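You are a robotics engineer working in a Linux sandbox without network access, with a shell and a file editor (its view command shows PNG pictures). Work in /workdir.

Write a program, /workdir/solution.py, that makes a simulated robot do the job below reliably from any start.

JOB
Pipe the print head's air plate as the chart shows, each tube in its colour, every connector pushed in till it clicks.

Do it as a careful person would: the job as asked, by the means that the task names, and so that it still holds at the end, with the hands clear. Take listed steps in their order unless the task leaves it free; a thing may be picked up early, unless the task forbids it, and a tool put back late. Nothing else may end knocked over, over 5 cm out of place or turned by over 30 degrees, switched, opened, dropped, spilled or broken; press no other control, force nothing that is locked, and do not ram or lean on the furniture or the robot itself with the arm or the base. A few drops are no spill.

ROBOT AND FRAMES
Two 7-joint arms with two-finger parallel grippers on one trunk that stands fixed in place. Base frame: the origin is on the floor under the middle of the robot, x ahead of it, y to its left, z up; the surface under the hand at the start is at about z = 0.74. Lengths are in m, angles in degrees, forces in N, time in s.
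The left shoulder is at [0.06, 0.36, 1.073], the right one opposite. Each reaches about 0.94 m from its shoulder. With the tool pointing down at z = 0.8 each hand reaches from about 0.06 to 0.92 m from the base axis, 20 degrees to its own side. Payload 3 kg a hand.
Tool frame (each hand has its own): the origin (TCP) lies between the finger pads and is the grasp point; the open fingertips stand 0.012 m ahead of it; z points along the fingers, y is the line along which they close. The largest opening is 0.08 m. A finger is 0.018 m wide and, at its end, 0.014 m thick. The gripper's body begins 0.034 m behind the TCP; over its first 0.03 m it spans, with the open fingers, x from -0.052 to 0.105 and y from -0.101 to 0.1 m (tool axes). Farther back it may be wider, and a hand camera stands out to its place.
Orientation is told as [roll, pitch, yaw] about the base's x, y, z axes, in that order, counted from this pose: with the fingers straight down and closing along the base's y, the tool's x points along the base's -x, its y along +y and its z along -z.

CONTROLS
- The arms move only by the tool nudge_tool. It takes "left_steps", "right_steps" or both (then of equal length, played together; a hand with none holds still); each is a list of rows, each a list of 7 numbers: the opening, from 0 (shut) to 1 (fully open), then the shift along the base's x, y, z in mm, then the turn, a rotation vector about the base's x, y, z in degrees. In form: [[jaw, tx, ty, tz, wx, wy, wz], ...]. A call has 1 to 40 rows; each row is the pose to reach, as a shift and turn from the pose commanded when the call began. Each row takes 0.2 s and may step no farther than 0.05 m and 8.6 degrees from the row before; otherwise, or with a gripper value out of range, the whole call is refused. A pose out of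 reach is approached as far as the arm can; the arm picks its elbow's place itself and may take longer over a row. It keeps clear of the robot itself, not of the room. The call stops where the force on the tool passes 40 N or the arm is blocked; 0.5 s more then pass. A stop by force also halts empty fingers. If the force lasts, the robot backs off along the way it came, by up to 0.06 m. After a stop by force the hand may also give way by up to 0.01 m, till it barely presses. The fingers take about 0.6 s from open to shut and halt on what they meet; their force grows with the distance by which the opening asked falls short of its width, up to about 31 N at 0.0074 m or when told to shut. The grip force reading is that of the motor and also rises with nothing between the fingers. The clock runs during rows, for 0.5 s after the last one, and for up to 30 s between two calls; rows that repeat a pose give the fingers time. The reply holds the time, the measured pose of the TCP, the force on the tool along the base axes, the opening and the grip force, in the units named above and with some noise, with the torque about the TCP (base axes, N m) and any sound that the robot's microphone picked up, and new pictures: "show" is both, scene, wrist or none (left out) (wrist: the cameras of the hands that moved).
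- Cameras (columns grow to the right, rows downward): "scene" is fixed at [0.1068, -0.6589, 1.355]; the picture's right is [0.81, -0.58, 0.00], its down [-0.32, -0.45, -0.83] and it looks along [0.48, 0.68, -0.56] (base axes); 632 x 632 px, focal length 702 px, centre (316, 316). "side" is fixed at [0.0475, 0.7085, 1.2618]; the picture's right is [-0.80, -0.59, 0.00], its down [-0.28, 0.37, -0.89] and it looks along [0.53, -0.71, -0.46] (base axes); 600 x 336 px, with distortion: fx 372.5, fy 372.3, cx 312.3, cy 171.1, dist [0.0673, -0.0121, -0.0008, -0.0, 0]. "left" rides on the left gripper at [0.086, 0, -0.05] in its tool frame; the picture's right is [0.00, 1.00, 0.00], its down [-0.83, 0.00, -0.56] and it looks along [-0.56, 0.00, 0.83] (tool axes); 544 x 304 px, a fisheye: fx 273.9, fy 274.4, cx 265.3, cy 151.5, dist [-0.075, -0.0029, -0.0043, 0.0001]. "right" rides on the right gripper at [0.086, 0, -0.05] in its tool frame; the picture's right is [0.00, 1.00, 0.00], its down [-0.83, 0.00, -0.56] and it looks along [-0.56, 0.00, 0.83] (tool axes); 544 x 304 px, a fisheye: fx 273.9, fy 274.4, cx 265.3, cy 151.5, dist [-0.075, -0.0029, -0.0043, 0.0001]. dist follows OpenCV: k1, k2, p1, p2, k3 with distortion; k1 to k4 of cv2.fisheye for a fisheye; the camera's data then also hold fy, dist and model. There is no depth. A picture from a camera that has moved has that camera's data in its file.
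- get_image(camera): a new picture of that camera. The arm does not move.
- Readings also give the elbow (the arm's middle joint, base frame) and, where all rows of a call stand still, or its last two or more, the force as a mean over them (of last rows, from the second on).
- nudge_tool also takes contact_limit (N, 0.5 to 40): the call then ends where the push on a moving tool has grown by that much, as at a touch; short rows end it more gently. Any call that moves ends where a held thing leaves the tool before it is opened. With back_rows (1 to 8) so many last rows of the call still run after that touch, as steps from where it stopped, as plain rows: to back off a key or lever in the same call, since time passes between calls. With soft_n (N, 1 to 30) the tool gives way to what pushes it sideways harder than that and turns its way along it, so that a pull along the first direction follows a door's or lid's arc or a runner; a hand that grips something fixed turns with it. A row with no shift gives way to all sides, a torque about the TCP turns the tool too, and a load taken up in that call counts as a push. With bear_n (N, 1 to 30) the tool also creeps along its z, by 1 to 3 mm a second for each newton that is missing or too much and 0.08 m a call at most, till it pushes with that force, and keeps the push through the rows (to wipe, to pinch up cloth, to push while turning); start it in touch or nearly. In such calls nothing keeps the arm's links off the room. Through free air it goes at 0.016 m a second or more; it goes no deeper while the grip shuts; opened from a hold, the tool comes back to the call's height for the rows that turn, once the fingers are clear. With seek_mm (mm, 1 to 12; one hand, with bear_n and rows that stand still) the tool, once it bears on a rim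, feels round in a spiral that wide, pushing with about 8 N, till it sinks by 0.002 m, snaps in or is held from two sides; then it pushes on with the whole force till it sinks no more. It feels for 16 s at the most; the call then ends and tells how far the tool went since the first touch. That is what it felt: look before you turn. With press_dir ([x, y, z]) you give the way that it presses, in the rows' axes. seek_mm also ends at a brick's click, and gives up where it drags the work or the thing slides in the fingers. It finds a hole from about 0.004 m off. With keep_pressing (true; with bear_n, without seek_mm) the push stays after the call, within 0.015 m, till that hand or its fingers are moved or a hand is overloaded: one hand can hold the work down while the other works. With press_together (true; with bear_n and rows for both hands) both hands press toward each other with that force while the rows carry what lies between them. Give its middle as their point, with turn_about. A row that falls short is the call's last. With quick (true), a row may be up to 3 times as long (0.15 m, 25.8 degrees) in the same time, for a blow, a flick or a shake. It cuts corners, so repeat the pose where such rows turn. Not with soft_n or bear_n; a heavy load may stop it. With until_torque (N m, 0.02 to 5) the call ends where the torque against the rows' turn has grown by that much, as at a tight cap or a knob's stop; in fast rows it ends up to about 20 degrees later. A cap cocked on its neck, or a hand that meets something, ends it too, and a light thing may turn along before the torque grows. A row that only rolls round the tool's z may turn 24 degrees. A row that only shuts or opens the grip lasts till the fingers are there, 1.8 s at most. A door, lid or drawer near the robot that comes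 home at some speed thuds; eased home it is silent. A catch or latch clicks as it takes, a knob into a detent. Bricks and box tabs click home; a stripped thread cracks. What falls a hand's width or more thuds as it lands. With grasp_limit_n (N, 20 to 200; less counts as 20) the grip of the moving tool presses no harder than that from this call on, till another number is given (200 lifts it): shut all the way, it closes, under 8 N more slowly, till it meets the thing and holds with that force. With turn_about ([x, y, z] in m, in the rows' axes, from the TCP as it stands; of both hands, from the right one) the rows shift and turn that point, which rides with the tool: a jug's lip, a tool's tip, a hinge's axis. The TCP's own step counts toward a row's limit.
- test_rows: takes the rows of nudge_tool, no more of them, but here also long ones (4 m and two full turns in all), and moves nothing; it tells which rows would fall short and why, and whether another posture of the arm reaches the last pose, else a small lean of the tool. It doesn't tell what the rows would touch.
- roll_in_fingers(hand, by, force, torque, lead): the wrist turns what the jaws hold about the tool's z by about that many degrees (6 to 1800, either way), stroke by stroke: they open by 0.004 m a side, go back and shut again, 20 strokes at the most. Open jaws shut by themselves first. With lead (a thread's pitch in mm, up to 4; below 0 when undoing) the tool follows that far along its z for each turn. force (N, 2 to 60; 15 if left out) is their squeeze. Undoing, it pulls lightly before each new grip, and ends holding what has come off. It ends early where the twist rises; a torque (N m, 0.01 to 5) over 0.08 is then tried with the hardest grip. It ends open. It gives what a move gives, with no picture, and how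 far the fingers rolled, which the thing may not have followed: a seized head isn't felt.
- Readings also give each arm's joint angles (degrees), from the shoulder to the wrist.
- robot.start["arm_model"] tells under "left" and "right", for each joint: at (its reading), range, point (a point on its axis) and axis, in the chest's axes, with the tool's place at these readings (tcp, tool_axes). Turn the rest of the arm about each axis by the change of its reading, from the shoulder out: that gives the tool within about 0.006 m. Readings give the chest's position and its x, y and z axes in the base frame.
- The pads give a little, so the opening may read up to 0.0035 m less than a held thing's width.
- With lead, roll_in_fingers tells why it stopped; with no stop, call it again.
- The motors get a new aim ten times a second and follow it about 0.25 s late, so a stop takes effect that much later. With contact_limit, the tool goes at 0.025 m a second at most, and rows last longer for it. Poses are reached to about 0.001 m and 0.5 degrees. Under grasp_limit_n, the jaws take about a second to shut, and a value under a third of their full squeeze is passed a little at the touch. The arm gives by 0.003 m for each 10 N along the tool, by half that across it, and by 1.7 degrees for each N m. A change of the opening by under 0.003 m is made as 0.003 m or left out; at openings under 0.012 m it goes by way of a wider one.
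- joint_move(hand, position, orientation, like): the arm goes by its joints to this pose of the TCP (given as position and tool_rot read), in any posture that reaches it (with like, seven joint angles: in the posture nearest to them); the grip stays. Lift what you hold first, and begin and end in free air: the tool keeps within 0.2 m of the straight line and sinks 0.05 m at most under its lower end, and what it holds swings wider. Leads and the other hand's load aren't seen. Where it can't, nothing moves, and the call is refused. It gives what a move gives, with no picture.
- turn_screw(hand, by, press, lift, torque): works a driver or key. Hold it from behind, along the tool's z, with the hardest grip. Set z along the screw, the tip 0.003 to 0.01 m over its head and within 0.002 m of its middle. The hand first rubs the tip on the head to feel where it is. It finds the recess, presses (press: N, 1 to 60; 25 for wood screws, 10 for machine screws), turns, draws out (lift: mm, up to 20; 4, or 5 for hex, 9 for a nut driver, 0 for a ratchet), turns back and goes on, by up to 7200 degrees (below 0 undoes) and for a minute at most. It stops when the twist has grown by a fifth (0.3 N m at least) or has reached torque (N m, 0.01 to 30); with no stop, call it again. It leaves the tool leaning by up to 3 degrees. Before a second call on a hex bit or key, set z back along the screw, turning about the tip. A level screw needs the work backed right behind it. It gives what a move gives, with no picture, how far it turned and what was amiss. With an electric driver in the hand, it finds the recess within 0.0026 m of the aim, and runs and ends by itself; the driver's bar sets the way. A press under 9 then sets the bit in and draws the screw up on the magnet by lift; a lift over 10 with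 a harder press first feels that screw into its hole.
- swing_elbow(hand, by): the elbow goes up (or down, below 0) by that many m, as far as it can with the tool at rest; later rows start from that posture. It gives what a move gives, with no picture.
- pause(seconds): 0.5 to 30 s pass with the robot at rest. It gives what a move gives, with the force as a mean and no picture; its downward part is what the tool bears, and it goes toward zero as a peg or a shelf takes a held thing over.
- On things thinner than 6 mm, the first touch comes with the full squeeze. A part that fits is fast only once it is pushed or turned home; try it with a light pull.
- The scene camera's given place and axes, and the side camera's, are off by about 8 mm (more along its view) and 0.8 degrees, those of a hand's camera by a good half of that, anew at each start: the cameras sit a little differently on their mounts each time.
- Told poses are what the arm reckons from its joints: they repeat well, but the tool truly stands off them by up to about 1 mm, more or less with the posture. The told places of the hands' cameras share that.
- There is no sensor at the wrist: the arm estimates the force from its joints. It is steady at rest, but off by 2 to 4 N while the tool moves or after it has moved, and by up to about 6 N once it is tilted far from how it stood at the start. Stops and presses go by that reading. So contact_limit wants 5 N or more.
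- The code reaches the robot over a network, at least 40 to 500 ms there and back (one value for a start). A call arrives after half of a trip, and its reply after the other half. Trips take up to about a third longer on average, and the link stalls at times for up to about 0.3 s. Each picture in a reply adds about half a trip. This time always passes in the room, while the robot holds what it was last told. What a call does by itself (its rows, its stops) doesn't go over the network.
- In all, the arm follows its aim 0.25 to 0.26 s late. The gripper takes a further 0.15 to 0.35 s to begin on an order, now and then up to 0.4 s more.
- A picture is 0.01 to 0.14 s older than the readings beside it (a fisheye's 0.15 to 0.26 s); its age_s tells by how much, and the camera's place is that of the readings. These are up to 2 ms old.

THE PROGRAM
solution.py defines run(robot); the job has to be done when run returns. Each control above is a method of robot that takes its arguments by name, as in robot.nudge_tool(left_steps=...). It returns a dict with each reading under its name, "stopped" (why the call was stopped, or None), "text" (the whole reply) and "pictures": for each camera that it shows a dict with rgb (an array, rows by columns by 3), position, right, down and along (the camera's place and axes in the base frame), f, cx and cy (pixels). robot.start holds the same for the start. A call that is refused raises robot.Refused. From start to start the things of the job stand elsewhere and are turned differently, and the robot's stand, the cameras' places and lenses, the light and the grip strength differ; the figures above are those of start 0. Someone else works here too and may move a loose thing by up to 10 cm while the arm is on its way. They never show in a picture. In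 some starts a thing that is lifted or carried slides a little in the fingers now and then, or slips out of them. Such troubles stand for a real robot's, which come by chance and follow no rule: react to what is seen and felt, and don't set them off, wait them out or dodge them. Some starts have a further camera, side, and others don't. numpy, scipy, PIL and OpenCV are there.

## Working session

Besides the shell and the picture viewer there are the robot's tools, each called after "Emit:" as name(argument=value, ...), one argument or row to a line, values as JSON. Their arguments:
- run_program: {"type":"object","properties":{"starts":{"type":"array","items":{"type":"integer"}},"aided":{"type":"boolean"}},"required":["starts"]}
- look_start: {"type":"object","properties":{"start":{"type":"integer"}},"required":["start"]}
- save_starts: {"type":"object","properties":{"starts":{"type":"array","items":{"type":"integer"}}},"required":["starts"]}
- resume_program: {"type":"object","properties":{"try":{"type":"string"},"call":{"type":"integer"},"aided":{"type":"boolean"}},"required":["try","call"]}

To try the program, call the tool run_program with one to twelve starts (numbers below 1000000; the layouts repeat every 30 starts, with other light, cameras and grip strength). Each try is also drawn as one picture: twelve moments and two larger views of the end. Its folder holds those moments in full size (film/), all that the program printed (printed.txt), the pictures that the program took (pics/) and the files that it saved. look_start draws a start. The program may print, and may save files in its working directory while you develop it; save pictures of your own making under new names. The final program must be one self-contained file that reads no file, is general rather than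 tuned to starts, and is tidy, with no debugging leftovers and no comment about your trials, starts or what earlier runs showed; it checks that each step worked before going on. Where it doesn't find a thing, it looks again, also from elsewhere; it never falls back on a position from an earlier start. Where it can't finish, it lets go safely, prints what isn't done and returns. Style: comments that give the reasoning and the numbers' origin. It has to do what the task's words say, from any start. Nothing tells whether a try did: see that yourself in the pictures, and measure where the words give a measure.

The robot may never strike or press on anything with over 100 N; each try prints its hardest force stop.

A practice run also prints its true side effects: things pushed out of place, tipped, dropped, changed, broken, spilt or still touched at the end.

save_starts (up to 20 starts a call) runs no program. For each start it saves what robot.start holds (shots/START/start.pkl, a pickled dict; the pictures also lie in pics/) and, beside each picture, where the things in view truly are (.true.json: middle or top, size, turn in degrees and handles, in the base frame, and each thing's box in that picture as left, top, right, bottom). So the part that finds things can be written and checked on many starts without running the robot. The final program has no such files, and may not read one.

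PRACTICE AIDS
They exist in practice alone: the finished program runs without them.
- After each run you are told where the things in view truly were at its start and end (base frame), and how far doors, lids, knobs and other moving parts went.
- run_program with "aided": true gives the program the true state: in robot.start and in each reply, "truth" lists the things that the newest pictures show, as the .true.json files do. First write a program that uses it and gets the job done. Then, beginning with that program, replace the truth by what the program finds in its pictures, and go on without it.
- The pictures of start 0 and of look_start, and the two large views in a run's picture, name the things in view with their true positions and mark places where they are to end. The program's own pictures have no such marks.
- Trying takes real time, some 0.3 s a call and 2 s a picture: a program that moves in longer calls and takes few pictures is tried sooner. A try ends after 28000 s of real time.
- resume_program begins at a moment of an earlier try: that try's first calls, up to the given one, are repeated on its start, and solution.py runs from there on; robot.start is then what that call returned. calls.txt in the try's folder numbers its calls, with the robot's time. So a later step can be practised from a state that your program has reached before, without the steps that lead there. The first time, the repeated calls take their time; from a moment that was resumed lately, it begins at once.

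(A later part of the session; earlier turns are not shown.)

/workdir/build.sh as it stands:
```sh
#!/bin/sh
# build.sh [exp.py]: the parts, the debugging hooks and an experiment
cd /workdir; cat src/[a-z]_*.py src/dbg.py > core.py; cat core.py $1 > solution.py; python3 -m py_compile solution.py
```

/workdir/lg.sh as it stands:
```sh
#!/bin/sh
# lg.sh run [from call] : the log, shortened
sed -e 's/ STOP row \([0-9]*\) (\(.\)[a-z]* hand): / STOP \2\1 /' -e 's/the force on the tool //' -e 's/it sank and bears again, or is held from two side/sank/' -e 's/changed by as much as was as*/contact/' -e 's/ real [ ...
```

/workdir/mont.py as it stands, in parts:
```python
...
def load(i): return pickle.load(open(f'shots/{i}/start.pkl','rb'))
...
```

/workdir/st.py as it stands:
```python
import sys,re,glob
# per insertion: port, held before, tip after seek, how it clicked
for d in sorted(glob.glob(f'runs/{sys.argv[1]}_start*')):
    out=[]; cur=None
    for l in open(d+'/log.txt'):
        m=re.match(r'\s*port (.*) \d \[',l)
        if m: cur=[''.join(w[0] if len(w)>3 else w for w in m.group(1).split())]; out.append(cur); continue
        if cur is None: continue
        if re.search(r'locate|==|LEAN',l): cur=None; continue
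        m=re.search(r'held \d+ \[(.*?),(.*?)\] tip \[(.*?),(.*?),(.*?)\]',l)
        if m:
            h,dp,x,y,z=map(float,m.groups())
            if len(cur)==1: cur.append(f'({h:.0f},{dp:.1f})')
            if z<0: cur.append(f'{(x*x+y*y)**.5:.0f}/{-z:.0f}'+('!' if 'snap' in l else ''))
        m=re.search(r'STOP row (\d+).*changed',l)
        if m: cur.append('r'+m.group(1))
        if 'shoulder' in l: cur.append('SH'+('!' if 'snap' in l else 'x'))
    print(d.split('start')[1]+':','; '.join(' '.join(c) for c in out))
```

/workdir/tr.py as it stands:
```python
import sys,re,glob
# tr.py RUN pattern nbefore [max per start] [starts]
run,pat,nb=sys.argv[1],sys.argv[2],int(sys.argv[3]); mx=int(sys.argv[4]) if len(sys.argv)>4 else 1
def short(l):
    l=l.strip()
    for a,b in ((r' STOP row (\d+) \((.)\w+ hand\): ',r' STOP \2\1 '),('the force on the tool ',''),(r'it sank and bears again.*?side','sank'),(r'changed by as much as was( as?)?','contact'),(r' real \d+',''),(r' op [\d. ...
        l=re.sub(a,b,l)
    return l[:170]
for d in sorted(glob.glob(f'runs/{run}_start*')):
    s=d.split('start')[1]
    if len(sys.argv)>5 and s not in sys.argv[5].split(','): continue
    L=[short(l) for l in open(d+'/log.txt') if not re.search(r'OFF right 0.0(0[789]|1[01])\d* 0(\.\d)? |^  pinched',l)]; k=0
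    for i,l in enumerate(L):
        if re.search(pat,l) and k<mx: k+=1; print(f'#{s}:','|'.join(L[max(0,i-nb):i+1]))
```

Emit:
resume_program(
  try="039_start22",
  call=576,
)

```text
start 22: the program ran to its end; ended at 1595 s after 259 calls; force stops 0; side effects: none; picture: runs/042_start22/film.png
truly, at the start (base frame, m): black air tube middle [0.407, 0.213, 0.743]; black tube connector middle [0.388, 0.11, 0.746], turned 20.0 degrees; black tube connector middle [0.428, 0.111, 0.746], turned 170.0 degrees; green air tube middle [0.768, 0.111, 0.743]; green tube connector middle [0.79, 0.008, 0.746], turned 42.0 degrees; green tube connector middle [0.827, 0.024, 0.746], turned -167.0 degrees; orange air tube middle [0.563, 0.193, 0.744]; orange tube connector middle [0.598, 0.093, 0.746], turned 29.0 degrees; orange tube connector middle [0.631, 0.114, 0.746], turned 30.0 degrees; green air tube middle [0.429, -0.516, 0.743]; green tube connector middle [0.434, -0.412, 0.746], turned 15.0 degrees; green tube connector middle [0.473, -0.422, 0.746], turned 155.0 degrees; orange air tube middle [0.57, -0.555, 0.743]; orange tube connector middle [0.528, -0.459, 0.746], turned 143.0 degrees; orange tube connector middle [0.553, -0.455, 0.746], turned -177.0 degrees; green air tube middle [0.526, 0.178, 0.744]
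truly, at the end (base frame, m): black air tube middle [0.446, -0.071, 0.881]; black tube connector middle [0.505, -0.125, 0.81], turned -49.0 degrees; black tube connector middle [0.503, -0.054, 0.81], turned -54.0 degrees; green air tube middle [0.562, -0.082, 0.873]; green tube connector middle [0.53, -0.194, 0.81], turned -55.0 degrees; green tube connector middle [0.657, -0.01, 0.809], turned -120.0 degrees; orange air tube middle [0.551, -0.102, 0.881]; orange tube connector middle [0.657, -0.074, 0.809], turned 53.0 degrees; orange tube connector middle [0.493, -0.193, 0.811], turned 88.0 degrees; green air tube middle [0.575, -0.27, 0.876]; green tube connector middle [0.657, -0.318, 0.81], turned 78.0 degrees; green tube connector middle [0.53, -0.318, 0.809], turned 107.0 degrees; orange air tube middle [0.556, -0.181, 0.875]; orange tube connector middle [0.657, -0.196, 0.809], turned 73.0 degrees; orange tube connector middle [0.493, -0.256, 0.809], turned 111.0 degrees; green air tube middle [0.562, -0.156, 0.875]
LIFT UP to 3A: test
```

```bash
cd /workdir && ./lg.sh 042_start22 30
```

```text
call 2 OFF left 0.0046 0 [40,38,9,83,21,20,-127]|a call 2 t 1068.5 l [0.62,-0.251,1.035] [42,0,-155] r [0.594,-0.3,0.924] [-6,-33,104]|CAUGHT call 3 t 1070.0 l [0.614,-0.243,1.036] [40,0,-155] r [0.595,-0.297,0.928] [-6,-33,104]|b call 8 t 1083.9 l [0.558,-0.125,1.154] [17,0,-155] r [0.595,-0.298,0.926] [-6,-34,104]|held 12 [6.8,-5.8] |call 14 SHORT right 1|elbow 14 [-62.0,-8.0,53.0,145.0,57.0,60.0,-133.0] |port 3B 2 [0.095,0.425,0.671] [-5.8,-5.4,-6.2]|held 21 [6.6,-5.8] tip [0.0,-0.2,2.2]  |call 22 1107.7 STOP r5 sank|held 22 [6.6,-5.8] tip [-0.1,-0.3,-7.1]  |held 23 [6.2,-8.8] tip [0.2,2.7,-6.6]  |call 26 1111.2 STOP  ['snap']|pressed 26 24 [0.8,0.4,17.3] -2.6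 snap|call 27 OFF right 0.0051 0 [-54,25,46,144,48,34,-138]|LEAN 35 pressed|bare ['3A', 'LIFT UP']|bare ['3A', 'LIFT UP']|bare|['1A', '1B', '2A', '2B', '3B', 'AIR', 'FLOOD DOWN', 'FLOOD UP', 'LIFT DOWN', 'P', 'SQUEEGEE DOWN', 'SQUEEGEE UP']
== LIFT UP call 48 t 1170.1|best left green 80|best right green 0.0 [0.415,-0.492,0.744] -105.7352 0.083|over -1.0 0.8789|call 60 1193.2 STOP r9 contact|locate 72 off [-2.2,-0.9,-10.2] tilt [0.8,-3.7] 1.0 0.9 |tube 76 [5.0,11.0,0.0] 0.7521|handed call 80 t 1229.5 l [0.516,0.045,1.212] [27,90,97] r [0.5,-0.0,1.36] [0,0,70]|seesaw call 87 t 1235.5 l [0.515,0.043,1.261] [0,10,70] r [0.486,-0.037,1.131] [-2,-80,72]|locate 98 off [-13.8,2.3,2.6] tilt [-10.7,-4.4] 1.0 0.95 |held 102 [8.3,-4.7] |call 105 SHORT right 1|elbow 105 [-61.0,10.0,61.0,125.0,40.0,38.0,-92.0] |port LIFT UP 2 [0.382,0.223,-0.224] [-4.7,-5.1,-4.7]|held 112 [8.5,-4.7] tip [0.2,-0.1,1.8]  |call 114 1293.8 STOP r5 sank|held 114 [8.5,-4.7] tip [-0.0,0.5,-5.9]  |held 115 [8.0,-4.7] tip [-0.0,0.5,-5.4]  |call 120 1299.6 STOP  ['snap']|pressed 120 24 [0.5,-0.3,16.9] -4.1 snap|call 121 OFF right 0.0051 0 [-49,44,50,126,28,9,-100]|locate 132 off [8.8,-13.2,1.6] tilt [-7.8,-4.8] 1.0 0.89 |held 136 [8.5,-6.5] |TROUBLE test|call 136 t 1322.5 l [0.606,-0.308,1.016] [42,0,-155] r [0.572,-0.345,0.921] [-7,-34,105]|call 145 1349.7 STOP  ['thud']
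== LIFT UP call 150 t 1366.1|call 155 1383.4 STOP  ['pop']|unplug pop call 155 t 1383.4 l [0.46,0.36,1.12] [0,0,-90] r [0.656,-0.322,0.846] [0,-38,60]|locate 165 off [-27.1,18.8,-10.3] tilt [5.2,-4.6] 1.0 0.94 |tube 169 [-15.5,22.0,0.0] 0.736|handed call 173 t 1422.7 l [0.458,0.043,1.192] [-61,90,9] r [0.499,-0.001,1.361] [0,0,70]|seesaw call 180 t 1428.8 l [0.457,0.04,1.241] [0,10,70] r [0.469,-0.085,1.116] [0,-80,70]|locate 191 off [-16.5,-10.2,-17.8] tilt [-19.9,-4.6] 0.86 0.88 |held 195 [6.0,-5.1] |call 198 SHORT right 1|elbow 198 [-37.0,7.0,36.0,124.0,46.0,41.0,-95.0] |port LIFT UP 2 [0.352,0.077,-0.222] [-5.1,-4.7,-5.4]|held 205 [6.1,-5.1] tip [-0.6,0.3,2.1]  |call 207 1485.8 STOP r5 sank ['snap']|held 207 [6.1,-5.1] tip [0.9,1.4,-9.8] snap |locate 217 off [4.9,-2.3,-20.3] tilt [-7.9,-2.8] 0.99 0.78 |held 221 [8.9,-5.1] |port 3A 2 [0.057,0.6,-0.227] [-5.1,-5.1,-5.4]|held 234 [8.8,-5.1] tip [-0.4,-0.1,1.9]  |call 235 1537.7 STOP r5 sank ['snap']|held 235 [8.8,-5.1] tip [0.0,-1.1,-10.1] snap |LEAN 243 pressed|LEAN 250 done|bare|bare|bare|['1A', '1B', '2A', '2B', '3A', '3B', 'AIR', 'FLOOD DOWN', 'FLOOD UP', 'LIFT DOWN', 'LIFT UP', 'P', 'SQUEEGEE DOWN', 'SQUEEGEE UP']|
```

```bash
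cd /workdir && python3 - <<'E'
import json,glob
f=sorted(glob.glob('shots/0/pics/*scene*.true.json')+glob.glob('start0/pics/*scene*.true.json'))[0]
t=json.load(open(f)); t=t if isinstance(t,list) else t.get('things',t)
for x in t: 
    if 'connector' not in x['name']: print({k:v for k,v in x.items() if k!='box'})
E
grep -h "^  port" runs/039_start*/log.txt | awk '{for(i=1;i<=NF;i++) if($i ~ /^\[/){print $(i-1); break}}' | sort | uniq -c
grep -h "^  over" runs/0[23]*/log.txt | awk '{ if ($3<0.5 || $2>4 || $2<-4) print }' | head -20; grep -c "^  over" runs/039*/log.txt
```

```text
{'name': 'black air tube', 'centre': [0.392, 0.361, 0.743], 'corners': [[0.428, 0.285, 0.746], [0.391, 0.431, 0.742], [0.361, 0.423, 0.742], [0.389, 0.277, 0.746]], 'top_z': 0.746}
{'name': 'green air tube', 'centre': [0.722, 0.356, 0.744], 'corners': [[0.773, 0.295, 0.746], [0.701, 0.421, 0.747], [0.673, 0.402, 0.743], [0.747, 0.272, 0.746]], 'top_z': 0.747}
{'name': 'orange air tube', 'centre': [0.682, 0.364, 0.744], 'corners': [[0.71, 0.423, 0.742], [0.678, 0.432, 0.742], [0.659, 0.284, 0.746], [0.686, 0.282, 0.747]], 'top_z': 0.747}
{'name': 'green air tube', 'centre': [0.362, -0.285, 0.742], 'corners': [[0.414, -0.218, 0.746], [0.378, -0.202, 0.746], [0.322, -0.341, 0.738], [0.35, -0.352, 0.742]], 'top_z': 0.746}
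{'name': 'orange air tube', 'centre': [0.516, -0.326, 0.743], 'corners': [[0.558, -0.254, 0.746], [0.52, -0.242, 0.746], [0.483, -0.39, 0.742], [0.51, -0.396, 0.742]], 'top_z': 0.746}
{'name': 'green air tube', 'centre': [0.477, 0.37, 0.743], 'corners': [[0.529, 0.304, 0.746], [0.461, 0.438, 0.742], [0.434, 0.424, 0.742], [0.493, 0.287, 0.746]], 'top_z': 0.746}
    109 2
runs/039_start0/log.txt:7
runs/039_start11/log.txt:7
runs/039_start13/log.txt:7
runs/039_start15/log.txt:7
runs/039_start19/log.txt:7
runs/039_start22/log.txt:6
runs/039_start25/log.txt:7
runs/039_start7/log.txt:7
```

```bash
cd /workdir && ./build.sh
```

```text
(no output)
```

Emit:
run_program(
  starts=[31,32,33,34,35,36,38,39,40,42,44],
)

```text
start 31: the program ran to its end; ended at 1591 s after 685 calls; force stops 0; side effects: none; picture: runs/043_start31/film.png
truly, at the start (base frame, m): black air tube middle [0.376, 0.256, 0.743]; black tube connector middle [0.34, 0.158, 0.746], turned 10.0 degrees; black tube connector middle [0.379, 0.152, 0.746], turned 161.0 degrees; green air tube middle [0.657, 0.222, 0.745]; green tube connector middle [0.695, 0.126, 0.746], turned 34.0 degrees; green tube connector middle [0.73, 0.145, 0.746], turned 34.0 degrees; orange air tube middle [0.608, 0.26, 0.743]; orange tube connector middle [0.549, 0.173, 0.746], turned 11.0 degrees; orange tube connector middle [0.586, 0.157, 0.746], turned 24.0 degrees; green air tube middle [0.389, -0.472, 0.743]; green tube connector middle [0.345, -0.378, 0.746], turned 43.0 degrees; green tube connector middle [0.383, -0.368, 0.746], turned -177.0 degrees; orange air tube middle [0.498, -0.481, 0.743]; orange tube connector middle [0.488, -0.377, 0.746], turned 98.0 degrees; orange tube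 connector middle [0.528, -0.381, 0.746], turned 13.0 degrees; green air tube middle [0.503, 0.249, 0.743]
truly, at the end (base frame, m): black air tube middle [0.394, -0.036, 0.866]; black tube connector middle [0.456, -0.075, 0.81], turned -53.0 degrees; black tube connector middle [0.454, -0.004, 0.81], turned -69.0 degrees; green air tube middle [0.511, -0.034, 0.865]; green tube connector middle [0.607, 0.04, 0.809], turned 60.0 degrees; green tube connector middle [0.48, -0.144, 0.81], turned 126.0 degrees; orange air tube middle [0.502, -0.053, 0.881]; orange tube connector middle [0.443, -0.144, 0.81], turned -96.0 degrees; orange tube connector middle [0.607, -0.024, 0.809], turned -108.0 degrees; green air tube middle [0.539, -0.219, 0.88]; green tube connector middle [0.607, -0.268, 0.809], turned 74.0 degrees; green tube connector middle [0.48, -0.268, 0.809], turned 111.0 degrees; orange air tube middle [0.505, -0.131, 0.875]; orange tube connector middle [0.607, -0.146, 0.809], turned 72.0 degrees; orange tube connector middle [0.443, -0.206, 0.81], turned 111.0 degrees; green air tube middle [0.509, -0.108, 0.875]

start 32: the program ran to its end; ended at 1488 s after 702 calls; force stops 0; side effects: none; picture: runs/043_start32/film.png
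truly, at the start (base frame, m): black air tube middle [0.371, 0.271, 0.743]; black tube connector middle [0.331, 0.174, 0.746], turned 8.0 degrees; black tube connector middle [0.37, 0.166, 0.746], turned 158.0 degrees; green air tube middle [0.663, 0.336, 0.745]; green tube connector middle [0.624, 0.243, 0.746], turned -29.0 degrees; green tube connector middle [0.663, 0.234, 0.747], turned -38.0 degrees; orange air tube middle [0.557, 0.268, 0.743]; orange tube connector middle [0.526, 0.168, 0.746], turned 16.0 degrees; orange tube connector middle [0.566, 0.165, 0.746], turned 12.0 degrees; green air tube middle [0.423, -0.457, 0.743]; green tube connector middle [0.407, -0.354, 0.746], turned 26.0 degrees; green tube connector middle [0.447, -0.355, 0.746], turned 166.0 degrees; orange air tube middle [0.544, -0.439, 0.743]; orange tube connector middle [0.488, -0.35, 0.746], turned 124.0 degrees; orange tube connector middle [0.526, -0.336, 0.746], turned 39.0 degrees; green air tube middle [0.452, 0.302, 0.743]
truly, at the end (base frame, m): black air tube middle [0.41, 0.028, 0.894]; black tube connector middle [0.455, -0.025, 0.81], turned -47.0 degrees; black tube connector middle [0.453, 0.046, 0.81], turned -69.0 degrees; green air tube middle [0.509, -0.06, 0.872]; green tube connector middle [0.607, -0.032, 0.809], turned 50.0 degrees; green tube connector middle [0.48, -0.156, 0.811], turned 106.0 degrees; orange air tube middle [0.5, 0.0, 0.878]; orange tube connector middle [0.443, -0.093, 0.81], turned -97.0 degrees; orange tube connector middle [0.607, 0.026, 0.809], turned -110.0 degrees; green air tube middle [0.538, -0.169, 0.881]; green tube connector middle [0.607, -0.218, 0.81], turned 85.0 degrees; green tube connector middle [0.48, -0.218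, 0.809], turned 115.0 degrees; orange air tube middle [0.504, -0.08, 0.871]; orange tube connector middle [0.607, -0.096, 0.811], turned 72.0 degrees; orange tube connector middle [0.443, -0.156, 0.81], turned 110.0 degrees; green air tube middle [0.511, 0.027, 0.875]

start 33: the program ran to its end; ended at 1391 s after 715 calls; force stops 0; side effects: none; picture: runs/043_start33/film.png
truly, at the start (base frame, m): black air tube middle [0.468, 0.395, 0.743]; black tube connector middle [0.436, 0.296, 0.746], turned 12.0 degrees; black tube connector middle [0.476, 0.291, 0.746], turned 163.0 degrees; green air tube middle [0.756, 0.37, 0.743]; green tube connector middle [0.711, 0.275, 0.746], turned 4.0 degrees; green tube connector middle [0.75, 0.265, 0.746], turned 155.0 degrees; orange air tube middle [0.654, 0.419, 0.743]; orange tube connector middle [0.63, 0.317, 0.746], turned 25.0 degrees; orange tube connector middle [0.669, 0.316, 0.746], turned 25.0 degrees; green air tube middle [0.558, -0.347, 0.744]; green tube connector middle [0.52, -0.243, 0.746], turned 18.0 degrees; green tube connector middle [0.561, -0.25, 0.747], turned -159.0 degrees; orange air tube middle [0.608, -0.335, 0.744]; orange tube connector middle [0.6, -0.234, 0.746], turned 169.0 degrees; orange tube connector middle [0.642, -0.232, 0.746], turned 169.0 degrees; green air tube middle [0.588, 0.404, 0.743]
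truly, at the end (base frame, m): black air tube middle [0.497, 0.129, 0.882]; black tube connector middle [0.555, 0.075, 0.81], turned -48.0 degrees; black tube connector middle [0.553, 0.146, 0.81], turned -63.0 degrees; green air tube middle [0.611, 0.044, 0.877]; green tube connector middle [0.58, -0.055, 0.81], turned -55.0 degrees; green tube connector middle [0.706, 0.068, 0.811], turned -112.0 degrees; orange air tube middle [0.602, 0.098, 0.881]; orange tube connector middle [0.543, 0.007, 0.81], turned -95.0 degrees; orange tube connector middle [0.707, 0.126, 0.81], turned -106.0 degrees; green air tube middle [0.638, -0.071, 0.885]; green tube connector middle [0.707, -0.118, 0.811], turned 84.0 degrees; green tube connector middle [0.58, -0.118, 0.809], turned 119.0 degrees; orange air tube middle [0.605, 0.016, 0.877]; orange tube connector middle [0.543, -0.056, 0.809], turned -86.0 degrees; orange tube connector middle [0.707, 0.004, 0.81], turned -100.0 degrees; green air tube middle [0.613, 0.124, 0.878]

start 34: the program ran to its end; ended at 1530 s after 678 calls; force stops 0; side effects: none; picture: runs/043_start34/film.png
truly, at the start (base frame, m): black air tube middle [0.376, 0.266, 0.743]; black tube connector middle [0.381, 0.162, 0.746], turned 137.0 degrees; black tube connector middle [0.419, 0.171, 0.746], turned -177.0 degrees; green air tube middle [0.819, 0.228, 0.743]; green tube connector middle [0.742, 0.158, 0.746], turned -18.0 degrees; green tube connector middle [0.774, 0.134, 0.746], turned 133.0 degrees; orange air tube middle [0.632, 0.258, 0.743]; orange tube connector middle [0.583, 0.165, 0.746], turned 11.0 degrees; orange tube connector middle [0.622, 0.154, 0.746], turned 11.0 degrees; green air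 tube middle [0.398, -0.439, 0.743]; green tube connector middle [0.378, -0.337, 0.746], turned 29.0 degrees; green tube connector middle [0.418, -0.337, 0.746], turned 169.0 degrees; orange air tube middle [0.588, -0.502, 0.743]; orange tube connector middle [0.523, -0.42, 0.746], turned 131.0 degrees; orange tube connector middle [0.558, -0.402, 0.746], turned 46.0 degrees; green air tube middle [0.53, 0.28, 0.743]
truly, at the end (base frame, m): black air tube middle [0.449, -0.039, 0.869]; black tube connector middle [0.504, -0.004, 0.809], turned 105.0 degrees; black tube connector middle [0.506, -0.075, 0.81], turned 126.0 degrees; green air tube middle [0.56, -0.108, 0.875]; green tube connector middle [0.53, -0.206, 0.81], turned -56.0 degrees; green tube connector middle [0.657, -0.082, 0.809], turned -119.0 degrees; orange air tube middle [0.551, -0.05, 0.879]; orange tube connector middle [0.493, -0.143, 0.809], turned -96.0 degrees; orange tube connector middle [0.657, -0.024, 0.809], turned -116.0 degrees; green air tube middle [0.587, -0.218, 0.88]; green tube connector middle [0.657, -0.268, 0.81], turned 87.0 degrees; green tube connector middle [0.53, -0.268, 0.809], turned 106.0 degrees; orange air tube middle [0.555, -0.131, 0.875]; orange tube connector middle [0.657, -0.146, 0.81], turned 73.0 degrees; orange tube connector middle [0.493, -0.206, 0.81], turned 109.0 degrees; green air tube middle [0.563, -0.025, 0.879]

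start 35: the program ran to its end; ended at 1334 s after 669 calls; force stops 0; side effects: none; picture: runs/043_start35/film.png
truly, at the start (base frame, m): black air tube middle [0.447, 0.36, 0.743]; black tube connector middle [0.464, 0.257, 0.746], turned 39.0 degrees; black tube connector middle [0.501, 0.27, 0.746], turned -170.0 degrees; green air tube middle [0.729, 0.318, 0.744]; green tube connector middle [0.716, 0.213, 0.746], turned -176.0 degrees; green tube connector middle [0.755, 0.218, 0.746], turned -178.0 degrees; orange air tube middle [0.698, 0.339, 0.744]; orange tube connector middle [0.635, 0.256, 0.746], turned 146.0 degrees; orange tube connector middle [0.667, 0.24, 0.747], turned -156.0 degrees; green air tube middle [0.492, -0.38, 0.743]; green tube connector middle [0.498, -0.275, 0.746], turned 14.0 degrees; green tube connector middle [0.537, -0.286, 0.746], turned 154.0 degrees; orange air tube middle [0.605, -0.425, 0.743]; orange tube connector middle [0.586, -0.322, 0.746], turned 103.0 degrees; orange tube connector middle [0.626, -0.323, 0.746], turned 18.0 degrees; green air tube middle [0.532, 0.34, 0.743]
truly, at the end (base frame, m): black air tube middle [0.498, 0.063, 0.868]; black tube connector middle [0.554, 0.096, 0.809], turned 106.0 degrees; black tube connector middle [0.556, 0.025, 0.81], turned 127.0 degrees; green air tube middle [0.613, -0.008, 0.878]; green tube connector middle [0.58, -0.106, 0.809], turned -57.0 degrees; green tube connector middle [0.707, 0.018, 0.809], turned -116.0 degrees; orange air tube middle [0.601, 0.048, 0.88]; orange tube connector middle [0.707, 0.076, 0.809], turned 50.0 degrees; orange tube connector middle [0.543, -0.043, 0.811], turned 86.0 degrees; green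 air tube middle [0.645, -0.104, 0.871]; green tube connector middle [0.58, -0.167, 0.81], turned -74.0 degrees; green tube connector middle [0.707, -0.167, 0.81], turned -111.0 degrees; orange air tube middle [0.607, -0.033, 0.878]; orange tube connector middle [0.707, -0.046, 0.809], turned 73.0 degrees; orange tube connector middle [0.543, -0.106, 0.81], turned 106.0 degrees; green air tube middle [0.612, 0.075, 0.877]

start 36: the program ran to its end; ended at 1341 s after 678 calls; force stops 0; side effects: none; picture: runs/043_start36/film.png
truly, at the start (base frame, m): black air tube middle [0.392, 0.297, 0.744]; black tube connector middle [0.323, 0.218, 0.746], turned -34.0 degrees; black tube connector middle [0.357, 0.2, 0.746], turned -30.0 degrees; green air tube middle [0.647, 0.28, 0.743]; green tube connector middle [0.626, 0.178, 0.746], turned 19.0 degrees; green tube connector middle [0.666, 0.178, 0.746], turned 170.0 degrees; orange air tube middle [0.552, 0.311, 0.743]; orange tube connector middle [0.499, 0.221, 0.746], turned 8.0 degrees; orange tube connector middle [0.536, 0.208, 0.746], turned 8.0 degrees; green air tube middle [0.373, -0.453, 0.745]; green tube connector middle [0.313, -0.366, 0.746], turned -157.0 degrees; green tube connector middle [0.356, -0.35, 0.746], turned -160.0 degrees; orange air tube middle [0.411, -0.452, 0.745]; orange tube connector middle [0.426, -0.347, 0.746], turned -17.0 degrees; orange tube connector middle [0.458, -0.362, 0.746], turned -18.0 degrees; green air tube middle [0.434, 0.326, 0.743]
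truly, at the end (base frame, m): black air tube middle [0.36, 0.01, 0.887]; black tube connector middle [0.406, -0.025, 0.809], turned -54.0 degrees; black tube connector middle [0.404, 0.046, 0.81], turned -59.0 degrees; green air tube middle [0.462, -0.058, 0.877]; green tube connector middle [0.43, -0.156, 0.809], turned -52.0 degrees; green tube connector middle [0.557, -0.032, 0.809], turned -117.0 degrees; orange air tube middle [0.451, -0.002, 0.881]; orange tube connector middle [0.393, -0.093, 0.811], turned -97.0 degrees; orange tube connector middle [0.557, 0.026, 0.809], turned -113.0 degrees; green air tube middle [0.488, -0.17, 0.881]; green tube connector middle [0.557, -0.218, 0.81], turned 78.0 degrees; green tube connector middle [0.43, -0.219, 0.81], turned 121.0 degrees; orange air tube middle [0.455, -0.085, 0.878]; orange tube connector middle [0.393, -0.156, 0.809], turned -95.0 degrees; orange tube connector middle [0.557, -0.096, 0.81], turned -106.0 degrees; green air tube middle [0.463, 0.025, 0.878]

start 38: the program ran to its end; ended at 1643 s after 708 calls; force stops 0; side effects: none; picture: runs/043_start38/film.png
truly, at the start (base frame, m): black air tube middle [0.351, 0.256, 0.743]; black tube connector middle [0.322, 0.156, 0.746], turned 14.0 degrees; black tube connector middle [0.362, 0.152, 0.746], turned 165.0 degrees; green air tube middle [0.683, 0.229, 0.743]; green tube connector middle [0.662, 0.127, 0.746], turned 19.0 degrees; green tube connector middle [0.702, 0.126, 0.746], turned 169.0 degrees; orange air tube middle [0.59, 0.217, 0.743]; orange tube connector middle [0.54, 0.126, 0.746], turned 9.0 degrees; orange tube connector middle [0.578, 0.113, 0.746], turned 9.0 degrees; green air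 tube middle [0.414, -0.496, 0.744]; green tube connector middle [0.342, -0.42, 0.746], turned 33.0 degrees; green tube connector middle [0.376, -0.398, 0.746], turned 34.0 degrees; orange air tube middle [0.467, -0.481, 0.743]; orange tube connector middle [0.455, -0.377, 0.746], turned 148.0 degrees; orange tube connector middle [0.495, -0.38, 0.746], turned 13.0 degrees; green air tube middle [0.439, 0.269, 0.743]
truly, at the end (base frame, m): black air tube middle [0.346, -0.041, 0.864]; black tube connector middle [0.404, -0.004, 0.811], turned 106.0 degrees; black tube connector middle [0.406, -0.075, 0.811], turned 125.0 degrees; green air tube middle [0.462, -0.105, 0.876]; green tube connector middle [0.43, -0.205, 0.81], turned -56.0 degrees; green tube connector middle [0.557, -0.082, 0.809], turned -109.0 degrees; orange air tube middle [0.451, -0.048, 0.878]; orange tube connector middle [0.393, -0.144, 0.809], turned -96.0 degrees; orange tube connector middle [0.557, -0.024, 0.809], turned -113.0 degrees; green air tube middle [0.489, -0.218, 0.88]; green tube connector middle [0.557, -0.268, 0.809], turned 75.0 degrees; green tube connector middle [0.43, -0.268, 0.81], turned 107.0 degrees; orange air tube middle [0.455, -0.133, 0.876]; orange tube connector middle [0.393, -0.206, 0.809], turned -85.0 degrees; orange tube connector middle [0.557, -0.146, 0.809], turned -111.0 degrees; green air tube middle [0.459, -0.021, 0.871]

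start 39: the program ran to its end; ended at 1512 s after 676 calls; force stops 1, the hardest at 40 N; side effects: none; picture: runs/043_start39/film.png
truly, at the start (base frame, m): black air tube middle [0.337, 0.242, 0.743]; black tube connector middle [0.339, 0.138, 0.746], turned 31.0 degrees; black tube connector middle [0.378, 0.146, 0.746], turned -178.0 degrees; green air tube middle [0.656, 0.275, 0.743]; green tube connector middle [0.625, 0.175, 0.746], turned 13.0 degrees; green tube connector middle [0.664, 0.17, 0.746], turned 163.0 degrees; orange air tube middle [0.517, 0.25, 0.745]; orange tube connector middle [0.54, 0.144, 0.746], turned 23.0 degrees; orange tube connector middle [0.578, 0.167, 0.746], turned 29.0 degrees; green air tube middle [0.39, -0.498, 0.743]; green tube connector middle [0.388, -0.393, 0.746], turned 19.0 degrees; green tube connector middle [0.428, -0.4, 0.746], turned 159.0 degrees; orange air tube middle [0.504, -0.47, 0.743]; orange tube connector middle [0.475, -0.369, 0.746], turned 108.0 degrees; orange tube connector middle [0.515, -0.366, 0.746], turned 24.0 degrees; green air tube middle [0.491, 0.273, 0.747]
truly, at the end (base frame, m): black air tube middle [0.397, -0.039, 0.866]; black tube connector middle [0.454, -0.004, 0.809], turned 106.0 degrees; black tube connector middle [0.456, -0.075, 0.809], turned 125.0 degrees; green air tube middle [0.513, -0.025, 0.878]; green tube connector middle [0.48, -0.143, 0.81], turned -51.0 degrees; green tube connector middle [0.607, 0.04, 0.81], turned -114.0 degrees; orange air tube middle [0.5, -0.051, 0.88]; orange tube connector middle [0.607, -0.024, 0.809], turned 54.0 degrees; orange tube connector middle [0.443, -0.144, 0.809], turned 85.0 degrees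; green air tube middle [0.538, -0.219, 0.881]; green tube connector middle [0.607, -0.268, 0.81], turned 78.0 degrees; green tube connector middle [0.48, -0.269, 0.81], turned 119.0 degrees; orange air tube middle [0.506, -0.132, 0.876]; orange tube connector middle [0.607, -0.146, 0.81], turned 72.0 degrees; orange tube connector middle [0.443, -0.206, 0.81], turned 110.0 degrees; green air tube middle [0.51, -0.106, 0.875]

start 40: the program ran to its end; ended at 1737 s after 868 calls; force stops 0; side effects: none; picture: runs/043_start40/film.png
truly, at the start (base frame, m): black air tube middle [0.449, 0.393, 0.743]; black tube connector middle [0.408, 0.297, 0.746], turned 7.0 degrees; black tube connector middle [0.447, 0.289, 0.746], turned 158.0 degrees; green air tube middle [0.685, 0.397, 0.743]; green tube connector middle [0.68, 0.293, 0.746], turned 28.0 degrees; green tube connector middle [0.72, 0.299, 0.746], turned 178.0 degrees; orange air tube middle [0.609, 0.35, 0.743]; orange tube connector middle [0.599, 0.246, 0.746], turned 9.0 degrees; orange tube connector middle [0.625, 0.25, 0.746], turned 17.0 degrees; green air tube middle [0.42, -0.315, 0.743]; green tube connector middle [0.404, -0.212, 0.746], turned 26.0 degrees; green tube connector middle [0.445, -0.213, 0.746], turned 166.0 degrees; orange air tube middle [0.609, -0.338, 0.743]; orange tube connector middle [0.548, -0.253, 0.746], turned 128.0 degrees; orange tube connector middle [0.585, -0.236, 0.746], turned 43.0 degrees; green air tube middle [0.541, 0.43, 0.745]
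truly, at the end (base frame, m): black air tube middle [0.455, 0.122, 0.889]; black tube connector middle [0.505, 0.075, 0.81], turned -48.0 degrees; black tube connector middle [0.504, 0.146, 0.81], turned -55.0 degrees; green air tube middle [0.559, 0.044, 0.873]; green tube connector middle [0.53, -0.056, 0.809], turned -58.0 degrees; green tube connector middle [0.657, 0.068, 0.809], turned -113.0 degrees; orange air tube middle [0.553, 0.096, 0.884]; orange tube connector middle [0.493, 0.006, 0.809], turned -94.0 degrees; orange tube connector middle [0.657, 0.126, 0.81], turned -120.0 degrees; green air tube middle [0.595, -0.055, 0.874]; green tube connector middle [0.53, -0.117, 0.81], turned -75.0 degrees; green tube connector middle [0.657, -0.117, 0.81], turned -112.0 degrees; orange air tube middle [0.562, 0.022, 0.871]; orange tube connector middle [0.657, 0.004, 0.809], turned 73.0 degrees; orange tube connector middle [0.493, -0.056, 0.81], turned 106.0 degrees; green air tube middle [0.574, 0.099, 0.865]
LIFT DOWN to 3B: the connector slipped out

start 42: the program ran to its end; ended at 1609 s after 701 calls; force stops 0; side effects: none; picture: runs/043_start42/film.png
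truly, at the start (base frame, m): black air tube middle [0.332, 0.255, 0.743]; black tube connector middle [0.369, 0.157, 0.746], turned -152.0 degrees; black tube connector middle [0.403, 0.178, 0.746], turned -152.0 degrees; green air tube middle [0.686, 0.227, 0.743]; green tube connector middle [0.619, 0.146, 0.746], turned -10.0 degrees; green tube connector middle [0.654, 0.127, 0.746], turned 141.0 degrees; orange air tube middle [0.589, 0.239, 0.743]; orange tube connector middle [0.534, 0.15, 0.746], turned 7.0 degrees; orange tube connector middle [0.571, 0.136, 0.746], turned 7.0 degrees; green air tube middle [0.406, -0.5, 0.743]; green tube connector middle [0.369, -0.402, 0.746], turned 38.0 degrees; green tube connector middle [0.409, -0.396, 0.746], turned 178.0 degrees; orange air tube middle [0.545, -0.46, 0.743]; orange tube connector middle [0.499, -0.366, 0.746], turned 119.0 degrees; orange tube connector middle [0.537, -0.356, 0.746], turned 34.0 degrees; green air tube middle [0.457, 0.216, 0.743]
truly, at the end (base frame, m): black air tube middle [0.406, -0.061, 0.87]; black tube connector middle [0.454, -0.004, 0.809], turned 107.0 degrees; black tube connector middle [0.456, -0.075, 0.81], turned 126.0 degrees; green air tube middle [0.511, -0.107, 0.876]; green tube connector middle [0.48, -0.206, 0.809], turned -57.0 degrees; green tube connector middle [0.607, -0.082, 0.81], turned -115.0 degrees; orange air tube middle [0.501, -0.051, 0.88]; orange tube connector middle [0.443, -0.144, 0.809], turned -96.0 degrees; orange tube connector middle [0.607, -0.024, 0.809], turned -109.0 degrees; green air tube middle [0.538, -0.218, 0.88]; green tube connector middle [0.607, -0.268, 0.809], turned 82.0 degrees; green tube connector middle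 [0.48, -0.268, 0.81], turned 114.0 degrees; orange air tube middle [0.506, -0.131, 0.875]; orange tube connector middle [0.607, -0.146, 0.809], turned 73.0 degrees; orange tube connector middle [0.443, -0.206, 0.809], turned 110.0 degrees; green air tube middle [0.512, -0.024, 0.877]

start 44: the program ran to its end; ended at 1707 s after 822 calls; force stops 0; side effects: none; picture: runs/043_start44/film.png
truly, at the start (base frame, m): black air tube middle [0.408, 0.275, 0.743]; black tube connector middle [0.427, 0.172, 0.746], turned 41.0 degrees; black tube connector middle [0.464, 0.186, 0.746], turned -169.0 degrees; green air tube middle [0.667, 0.332, 0.743]; green tube connector middle [0.66, 0.228, 0.746], turned 26.0 degrees; green tube connector middle [0.7, 0.233, 0.746], turned 177.0 degrees; orange air tube middle [0.586, 0.301, 0.743]; orange tube connector middle [0.578, 0.197, 0.746], turned 34.0 degrees; orange tube connector middle [0.618, 0.202, 0.746], turned 34.0 degrees; green air tube middle [0.431, -0.462, 0.743]; green tube connector middle [0.43, -0.357, 0.746], turned 18.0 degrees; green tube connector middle [0.469, -0.364, 0.746], turned 159.0 degrees; orange air tube middle [0.55, -0.412, 0.743]; orange tube connector middle [0.528, -0.31, 0.746], turned 105.0 degrees; orange tube connector middle [0.568, -0.309, 0.746], turned 20.0 degrees; green air tube middle [0.522, 0.286, 0.743]
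truly, at the end (base frame, m): black air tube middle [0.444, 0.018, 0.862]; black tube connector middle [0.506, -0.025, 0.809], turned -53.0 degrees; black tube connector middle [0.504, 0.046, 0.81], turned -71.0 degrees; green air tube middle [0.559, -0.056, 0.872]; green tube connector middle [0.53, -0.156, 0.809], turned -56.0 degrees; green tube connector middle [0.657, -0.032, 0.809], turned -111.0 degrees; orange air tube middle [0.55, 0.0, 0.879]; orange tube connector middle [0.493, -0.093, 0.81], turned -92.0 degrees; orange tube connector middle [0.657, 0.026, 0.81], turned -109.0 degrees; green air tube middle [0.591, -0.162, 0.881]; green tube connector middle [0.657, -0.217, 0.81], turned 86.0 degrees; green tube connector middle [0.53, -0.217, 0.81], turned 105.0 degrees; orange air tube middle [0.555, -0.08, 0.871]; orange tube connector middle [0.657, -0.096, 0.811], turned 71.0 degrees; orange tube connector middle [0.493, -0.156, 0.809], turned 97.0 degrees; green air tube middle [0.561, 0.026, 0.875]
```

```bash
cd /workdir; for d in runs/043_start*; do echo -n "$d snaps $(grep -c "heard: snap" $d/log.txt) pops $(grep -c "STOP.*pop" $d/log.txt) thuds $(grep -c thud $d/log.txt) trouble $(grep -c TROUBLE $d/log.txt) caught $(grep -c CAUGHT $d/log.txt) none $(grep -c 'held none' $d/log.txt) locates $(grep -c locate $d/log.txt) best $(grep -c '  over' $d/log.txt)"; echo; done; python3 tr.py 043 'TROUBLE|passed its limit|CAUGHT' 9 2
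```

```text
runs/043_start31 snaps 14 pops 0 thuds 0 trouble 0 caught 0 none 0 locates 17 best 7
runs/043_start32 snaps 14 pops 0 thuds 0 trouble 0 caught 0 none 0 locates 19 best 7
runs/043_start33 snaps 14 pops 0 thuds 0 trouble 0 caught 0 none 0 locates 17 best 7
runs/043_start34 snaps 14 pops 0 thuds 0 trouble 0 caught 0 none 0 locates 17 best 7
runs/043_start35 snaps 14 pops 0 thuds 0 trouble 0 caught 0 none 0 locates 17 best 7
runs/043_start36 snaps 14 pops 0 thuds 0 trouble 0 caught 0 none 0 locates 17 best 7
runs/043_start38 snaps 14 pops 0 thuds 0 trouble 0 caught 0 none 1 locates 18 best 7
runs/043_start39 snaps 14 pops 0 thuds 0 trouble 0 caught 0 none 0 locates 17 best 7
runs/043_start40 snaps 15 pops 1 thuds 0 trouble 1 caught 0 none 0 locates 20 best 7
runs/043_start42 snaps 14 pops 0 thuds 0 trouble 0 caught 0 none 0 locates 17 best 7
runs/043_start44 snaps 14 pops 0 thuds 0 trouble 0 caught 0 none 13 locates 30 best 7
#39: calibrated 79 0.11 [0.529,-0.118,0.796,-0.059] [-0.4,-1.9,-4.6,6.5,-0.9,2.5] [1.4,2.1,3.8,-1.1,-1.4,-2.9]|== AIR 23|best left black 0.0 [0.358,0.261,0.744] -73.9533 0.118|over -1.0 0.81|32 STOP l8 passed its limit at 40 N (th
#40: 604 STOP r5 sank|held 604 [6.6,-6.9] tip [1.0,5.7,-5.4]  |held 605 [6.5,-8.0] tip [1.1,6.8,-5.2]  |held 609 [6.7,-6.6] tip [0.0,-0.1,2.3]  |610 STOP r5 sank|held 610 [6.7,-6.6] tip [0.1,-4.6,-8.7]  |held 611 [6.2,-8.8] tip [0.3,-2.4,-8.1]  |pressed 641 0 [-2.3,1.9,29.8] -0.5|held 644 [5.9,-9.2] tip [-2.5,-2.4,-8.0]  |TROUBLE the connector slipped out
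```

```bash
cd /workdir && python3 st.py 043 | cut -c1-700
```

```text
31: AIR (8,0.1) 0/8 0/8 1/6 0/6; P (8,-5.5) 1/10!; SD (8,-4.7) 1/10!; 1A (7,-4.7) 0/10!; SUP (8,-6.2) 2/10!; 1B (6,-6.2) 1/8 3/7; FD (5,-5.5) 2/10!; 2A (7,-3.6) 0/10!; FUP (8,-5.5) 2/10!; 2B (5,-5.1) 1/10!; LD (9,-6.2) 2/10!; 3B (7,-6.2) 2/10!; LUP (9,-5.5) 0/10!; 3A (6,-4.7) 0/10!
32: AIR (7,0.6) 0/10!; P (7,-5.1) 1/7 1/7; SD (6,-5.5) 1/10!; 1A (8,-4.7) 1/10!; SUP (8,-5.5) 2/10!; 1B (6,-6.3) 1/8 3/7; FD (7,-4.0) 0/11!; 2A (8,-2.9) 1/9!; FUP (8,-5.5) 1/6 1/6; 2B (5,-5.1) 0/8 2/8; LD (6,-4.4) 1/10!; 3B (6,-4.4) 1/10!; LUP (8,-6.3) 0/6 1/6; 3A (7,-5.9) 2/10!
33: AIR (6,-1.3) 0/10!; P (6,-4.4) 1/7 1/7 r8; SD (8,-4.8) 0/10!; 1A (7,-3.2) 1/8 2/7; SUP (9,-6.8) 4/8 0/6; 1B (8,-4.8) 2/7 4/7; FD (8,-6.0) 1/9!; 2A (6,-4.4) 0/10!; FUP (8,-6.4) 1/10!; 2B (6,-4.8) 0/11!; LD (5,-5.6) 2/8 3/8; 3B (6,-4.4) 1/9!; LUP (9,-4.4) 1/6 1/6; 3A (5,-3.6) 0/10!
34: AIR (8,0.5) 1/10!; P (5,-4.4) 0/10!; SD (8,-4.8) 1/9!; 1A (9,-4.8) 0/10!; SUP (6,-5.2) 1/10!; 1B (5,-3.6) 1/10!; FD (7,-5.6) 1/10!; 2A (9,-4.0) 1/10!; FUP (8,-4.4) 0/8 2/7; 2B (7,-5.2) 0/10!; LD (9,-5.2) 0/10!; 3B (6,-5.2) 1/10!; LUP (8,-6.0) 3/6 2/6; 3A (8,-6.0) 1/10!
35: AIR (8,-2.1) 1/10!; P (6,-4.0) 1/10!; SD (8,-5.6) 1/10!; 1A (6,-4.4) 1/8 2/8; SUP (6,-5.2) 2/11!; 1B (8,-2.9) 2/6 2/6; FD (7,-4.8) 1/10!; 2A (6,-4.8) 1/10!; FUP (7,-2.5) 0/11!; 2B (8,-4.8) 1/10!; LD (7,-4.4) 0/11!; 3B (7,-5.5) 1/10!; LUP (7,-4.4) 0/10!; 3A (9,-3.6) 0/10! r39
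36: AIR (7,-2.5) 1/7 1/7; P (6,-4.0) 1/10!; SD (7,-5.1) 0/11!; 1A (8,-3.3) 1/11!; SUP (8,-6.3) 1/10!; 1B (7,-5.5) 1/9!; FD (8,-4.4) 1/10!; 2A (7,-2.5) 1/11!; FUP (7,-5.5) 1/6 1/6; 2B (8,-5.1) 2/10!; LD (8,-5.5) 1/10!; 3B (7,-6.3) 1/11!; LUP (8,-5.5) 1/10!; 3A (6,-3.3) 1/10!
38: AIR (8,-1.3) 1/6 1/6; P (7,-3.0) 1/7 1/7; SD (8,-4.7) 1/7 1/7; 1A (6,-4.7) 1/9 1/8 2/9!; SUP (7,-5.8) 1/10!; 1B (6,-5.0) 1/10!; FD (8,-4.7) 1/10!; 2A (7,-5.0) 1/10!; FUP (8,-4.7) 0/10!; 2B (6,-5.0) 1/10!; LD (9,-5.4) 1/10!; 3B (6,-5.7) 1/8 1/7; LUP (8,-4.0) 1/11!; 3A (7,-5.4) 1/8 1/8
39: AIR (6,-1.3) 1/10!; P (6,-3.6) 1/10!; SD (8,-5.6) 1/10!; 1A (8,-6.0) 1/10!; SUP (8,-4.0) 1/10!; 1B (6,-4.8) 1/10!; FD (8,-3.6) 0/11!; 2A (9,-6.0) 1/10!; FUP (8,-4.8) 1/6 1/6; 2B (6,-6.0) 1/10!; LD (9,-4.4) 1/10!; 3B (6,-5.2) 0/9 1/8; LUP (7,-5.2) 0/11!; 3A (7,-4.8) 1/10!
40: AIR (8,-2.3) 0/10!; P (8,-5.4) 1/7 1/7; SD (6,-5.4) 1/10!; 1A (6,-4.0) 1/10!; SUP (9,-6.2) 1/10!; 1B (8,-5.8) 2/11!; FD (7,-4.7) 0/6 1/7; 2A (8,-5.4) 0/10!; FUP (10,-5.1) 1/10!; 2B (6,-6.5) 1/10!; LD (9,-5.5) 0/10!; 3B (7,-6.2) 6/6 7/5 10/22 12/23 5/8 4/8 6/9 6/5 7/5 5/9 2/8 3/8; LD (8,-5.8) 2/10!; 3B (9,-5.4) 2/10!; LUP (7,-3.3) 2/10!; 3A (9,-4.7) 1/10! r39
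42: AIR (7,0.4) 0/7 0/10 0/6 0/6; P (6,-4.0) 1/10!; SD (8,-4.8) 1/6 1/6; 1A (6,-4.8) 1/10!; SUP (8,-4.8) 1/10!; 1B (6,-4.4) 0/10!; FD (7,-5.7) 1/6 1/6; 2A (7,-3.2) 1/10!; FUP (8,-5.7) 2/10!; 2B (6,-4.0) 1/10!; LD (10,-3.2) 1/10!; 3B (6,-4.8) 2/10!; LUP (7,-5.3) 1/10!; 3A (6,-4.8) 1/9!
44: AIR (8,-1.2) 1/8 1/8; P (8,-5.3) 0/10!; SD (7,-5.0) 0/8 2/8; 1A (6,-4.0) 0/7 0/7; SUP (9,-5.6) 3/7 3/7; 1B (7,-5.0) 0/10!; FD (8,-6.0) 1/10!; 2A (6,-4.0) 0/10!; FUP (8,-5.3) 2/8!; 2B (9,-6.6) 2/10!; LD (7,-7.0) 2/10!; 3B (8,-6.6) 1/10!; LUP (7,-6.0) 1/10!; 3A (6,-4.0) 1/10!
```

```bash
cd /workdir && cat > vend.py <<'E'
import cv2,glob,sys,numpy as np
# end pictures of a run, cropped round the plate
ims=[]
for d in sorted(glob.glob(f'runs/{sys.argv[1]}_start*')):
    f=sorted(glob.glob(d+'/s*_end.png'))
    im=cv2.imread(f[-1]); b=im.astype(int); m=((b[...,0]-b[...,2]>35)&(b.sum(-1)<330)); m[:150]=0
    ys,xs=np.nonzero(cv2.morphologyEx(m.astype(np.uint8),cv2.MORPH_OPEN,np.ones((5,5)))); cy,cx=int(np.median(ys)),int(np.median(xs))
    c=np.pad(im,((200,200),(200,200),(0,0)))[cy+200-140:cy+200+140,cx+200-170:cx+200+150]
    c=cv2.resize(c,None,fx=1.3,fy=1.3,interpolation=cv2.INTER_CUBIC); cv2.putText(c,d[5:],(3,15),0,.5,(0,255,255),1); ims.append(c)
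while len(ims)%4: ims.append(ims[0]*0)
cv2.imwrite('v/a.png',np.vstack([np.hstack(ims[i:i+4]) for i in range(0,len(ims),4)]))
E
python3 vend.py 043; awk '/port 3B/{f=1} f{print} /TROUBLE/{exit}' runs/043_start40/log.txt | sed 's/row \([0-9]*\) (right hand): /r\1 /; s/it sank and bears.*side/sank/' | cut -c1-110 | head -50; grep -B6 "port 3B" runs/043_start40/log.txt | head -8 | cut -c1-150
```

```text
  port 3B 2 [0.401,-0.017,0.041] [-5.8,-6.2,-6.5]
   held 553 [7.3,-6.2] tip [0.0,0.2,1.8]   op 0.0116
   call 554 1125.7 STOP r5 sank []
   held 554 [7.3,-6.2] tip [0.8,5.5,-5.7]   op 0.0116
   held 555 [6.8,-8.0] tip [0.9,7.3,-5.1]   op 0.0116
   held 559 [6.8,-8.0] tip [0.0,-3.9,2.4]   op 0.0116
   call 560 1139.2 STOP r5 sank []
   held 560 [6.8,-8.0] tip [-2.3,-9.7,-22.3]   op 0.0116
   held 561 [7.2,-6.2] tip [-2.4,-11.5,-22.7]   op 0.0116
   held 565 [7.1,-6.9] tip [0.9,-0.1,2.3]   op 0.0116
   call 566 1151.6 STOP r5 sank []
   held 566 [7.1,-6.9] tip [0.8,-4.6,-8.5]   op 0.0116
   held 567 [6.9,-7.3] tip [0.8,-4.2,-8.3]   op 0.0116
   pressed 596 0 [-0.8,0.4,29.4] -0.7 
   call 597 OFF right 0.0089 0 [0,20,22,139,86,30,-145]
   held 599 [6.9,-6.2] tip [-0.8,-6.3,-8.9]   op 0.0116
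   held 603 [6.6,-6.9] tip [0.7,4.0,2.5]   op 0.0116
   call 604 1207.6 STOP r5 sank []
   held 604 [6.6,-6.9] tip [1.0,5.7,-5.4]   op 0.0116
   held 605 [6.5,-8.0] tip [1.1,6.8,-5.2]   op 0.0116
   held 609 [6.7,-6.6] tip [0.0,-0.1,2.3]   op 0.0116
   call 610 1220.0 STOP r5 sank []
   held 610 [6.7,-6.6] tip [0.1,-4.6,-8.7]   op 0.0116
   held 611 [6.2,-8.8] tip [0.3,-2.4,-8.1]   op 0.0116
   pressed 641 0 [-2.3,1.9,29.8] -0.5 
   call 642 OFF right 0.009 0 [0,20,22,139,85,30,-144]
   held 644 [5.9,-9.2] tip [-2.5,-2.4,-8.0]   op 0.0116
TROUBLE the connector slipped out
  port LIFT DOWN 2 [-0.195,-0.038,-0.011] [-5.8,-5.1,-5.4]
   held 524 [9.2,-5.5] tip [-0.1,0.1,2.0]   op 0.012
   call 526 1071.0 STOP row 5 (right hand): it sank and bears again, or is held from two side ['heard: snap']
   held 526 [9.2,-5.5] tip [0.2,0.0,-10.0] snap  op 0.012
  locate 536 off [4.6,-8.7,5.1] tilt [-10.3,-5.1] 0.85 0.89 
   held 540 [7.4,-5.8]  op 0.0116
  port 3B 2 [0.401,-0.017,0.041] [-5.8,-6.2,-6.5]
--
numpy/_core/fromnumeric.py:3860: RuntimeWarning: Mean of empty slice.
  return _methods._mean(a, axis=axis, dtype=dtype,
numpy/_core/_methods.py:144: RuntimeWarning: invalid value encountered in scalar divide
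  ret = ret.dtype.type(ret / rcount)
Traceback (most recent call last):
  File "/workdir/vend.py", line 7, in <module>
    ys,xs=np.nonzero(cv2.morphologyEx(m.astype(np.uint8),cv2.MORPH_OPEN,np.ones((5,5)))); cy,cx=int(np.median(ys)),int(np.median(xs))
                                                                                                ~~~^^^^^^^^^^^^^^^
ValueError: cannot convert float NaN to integer
```

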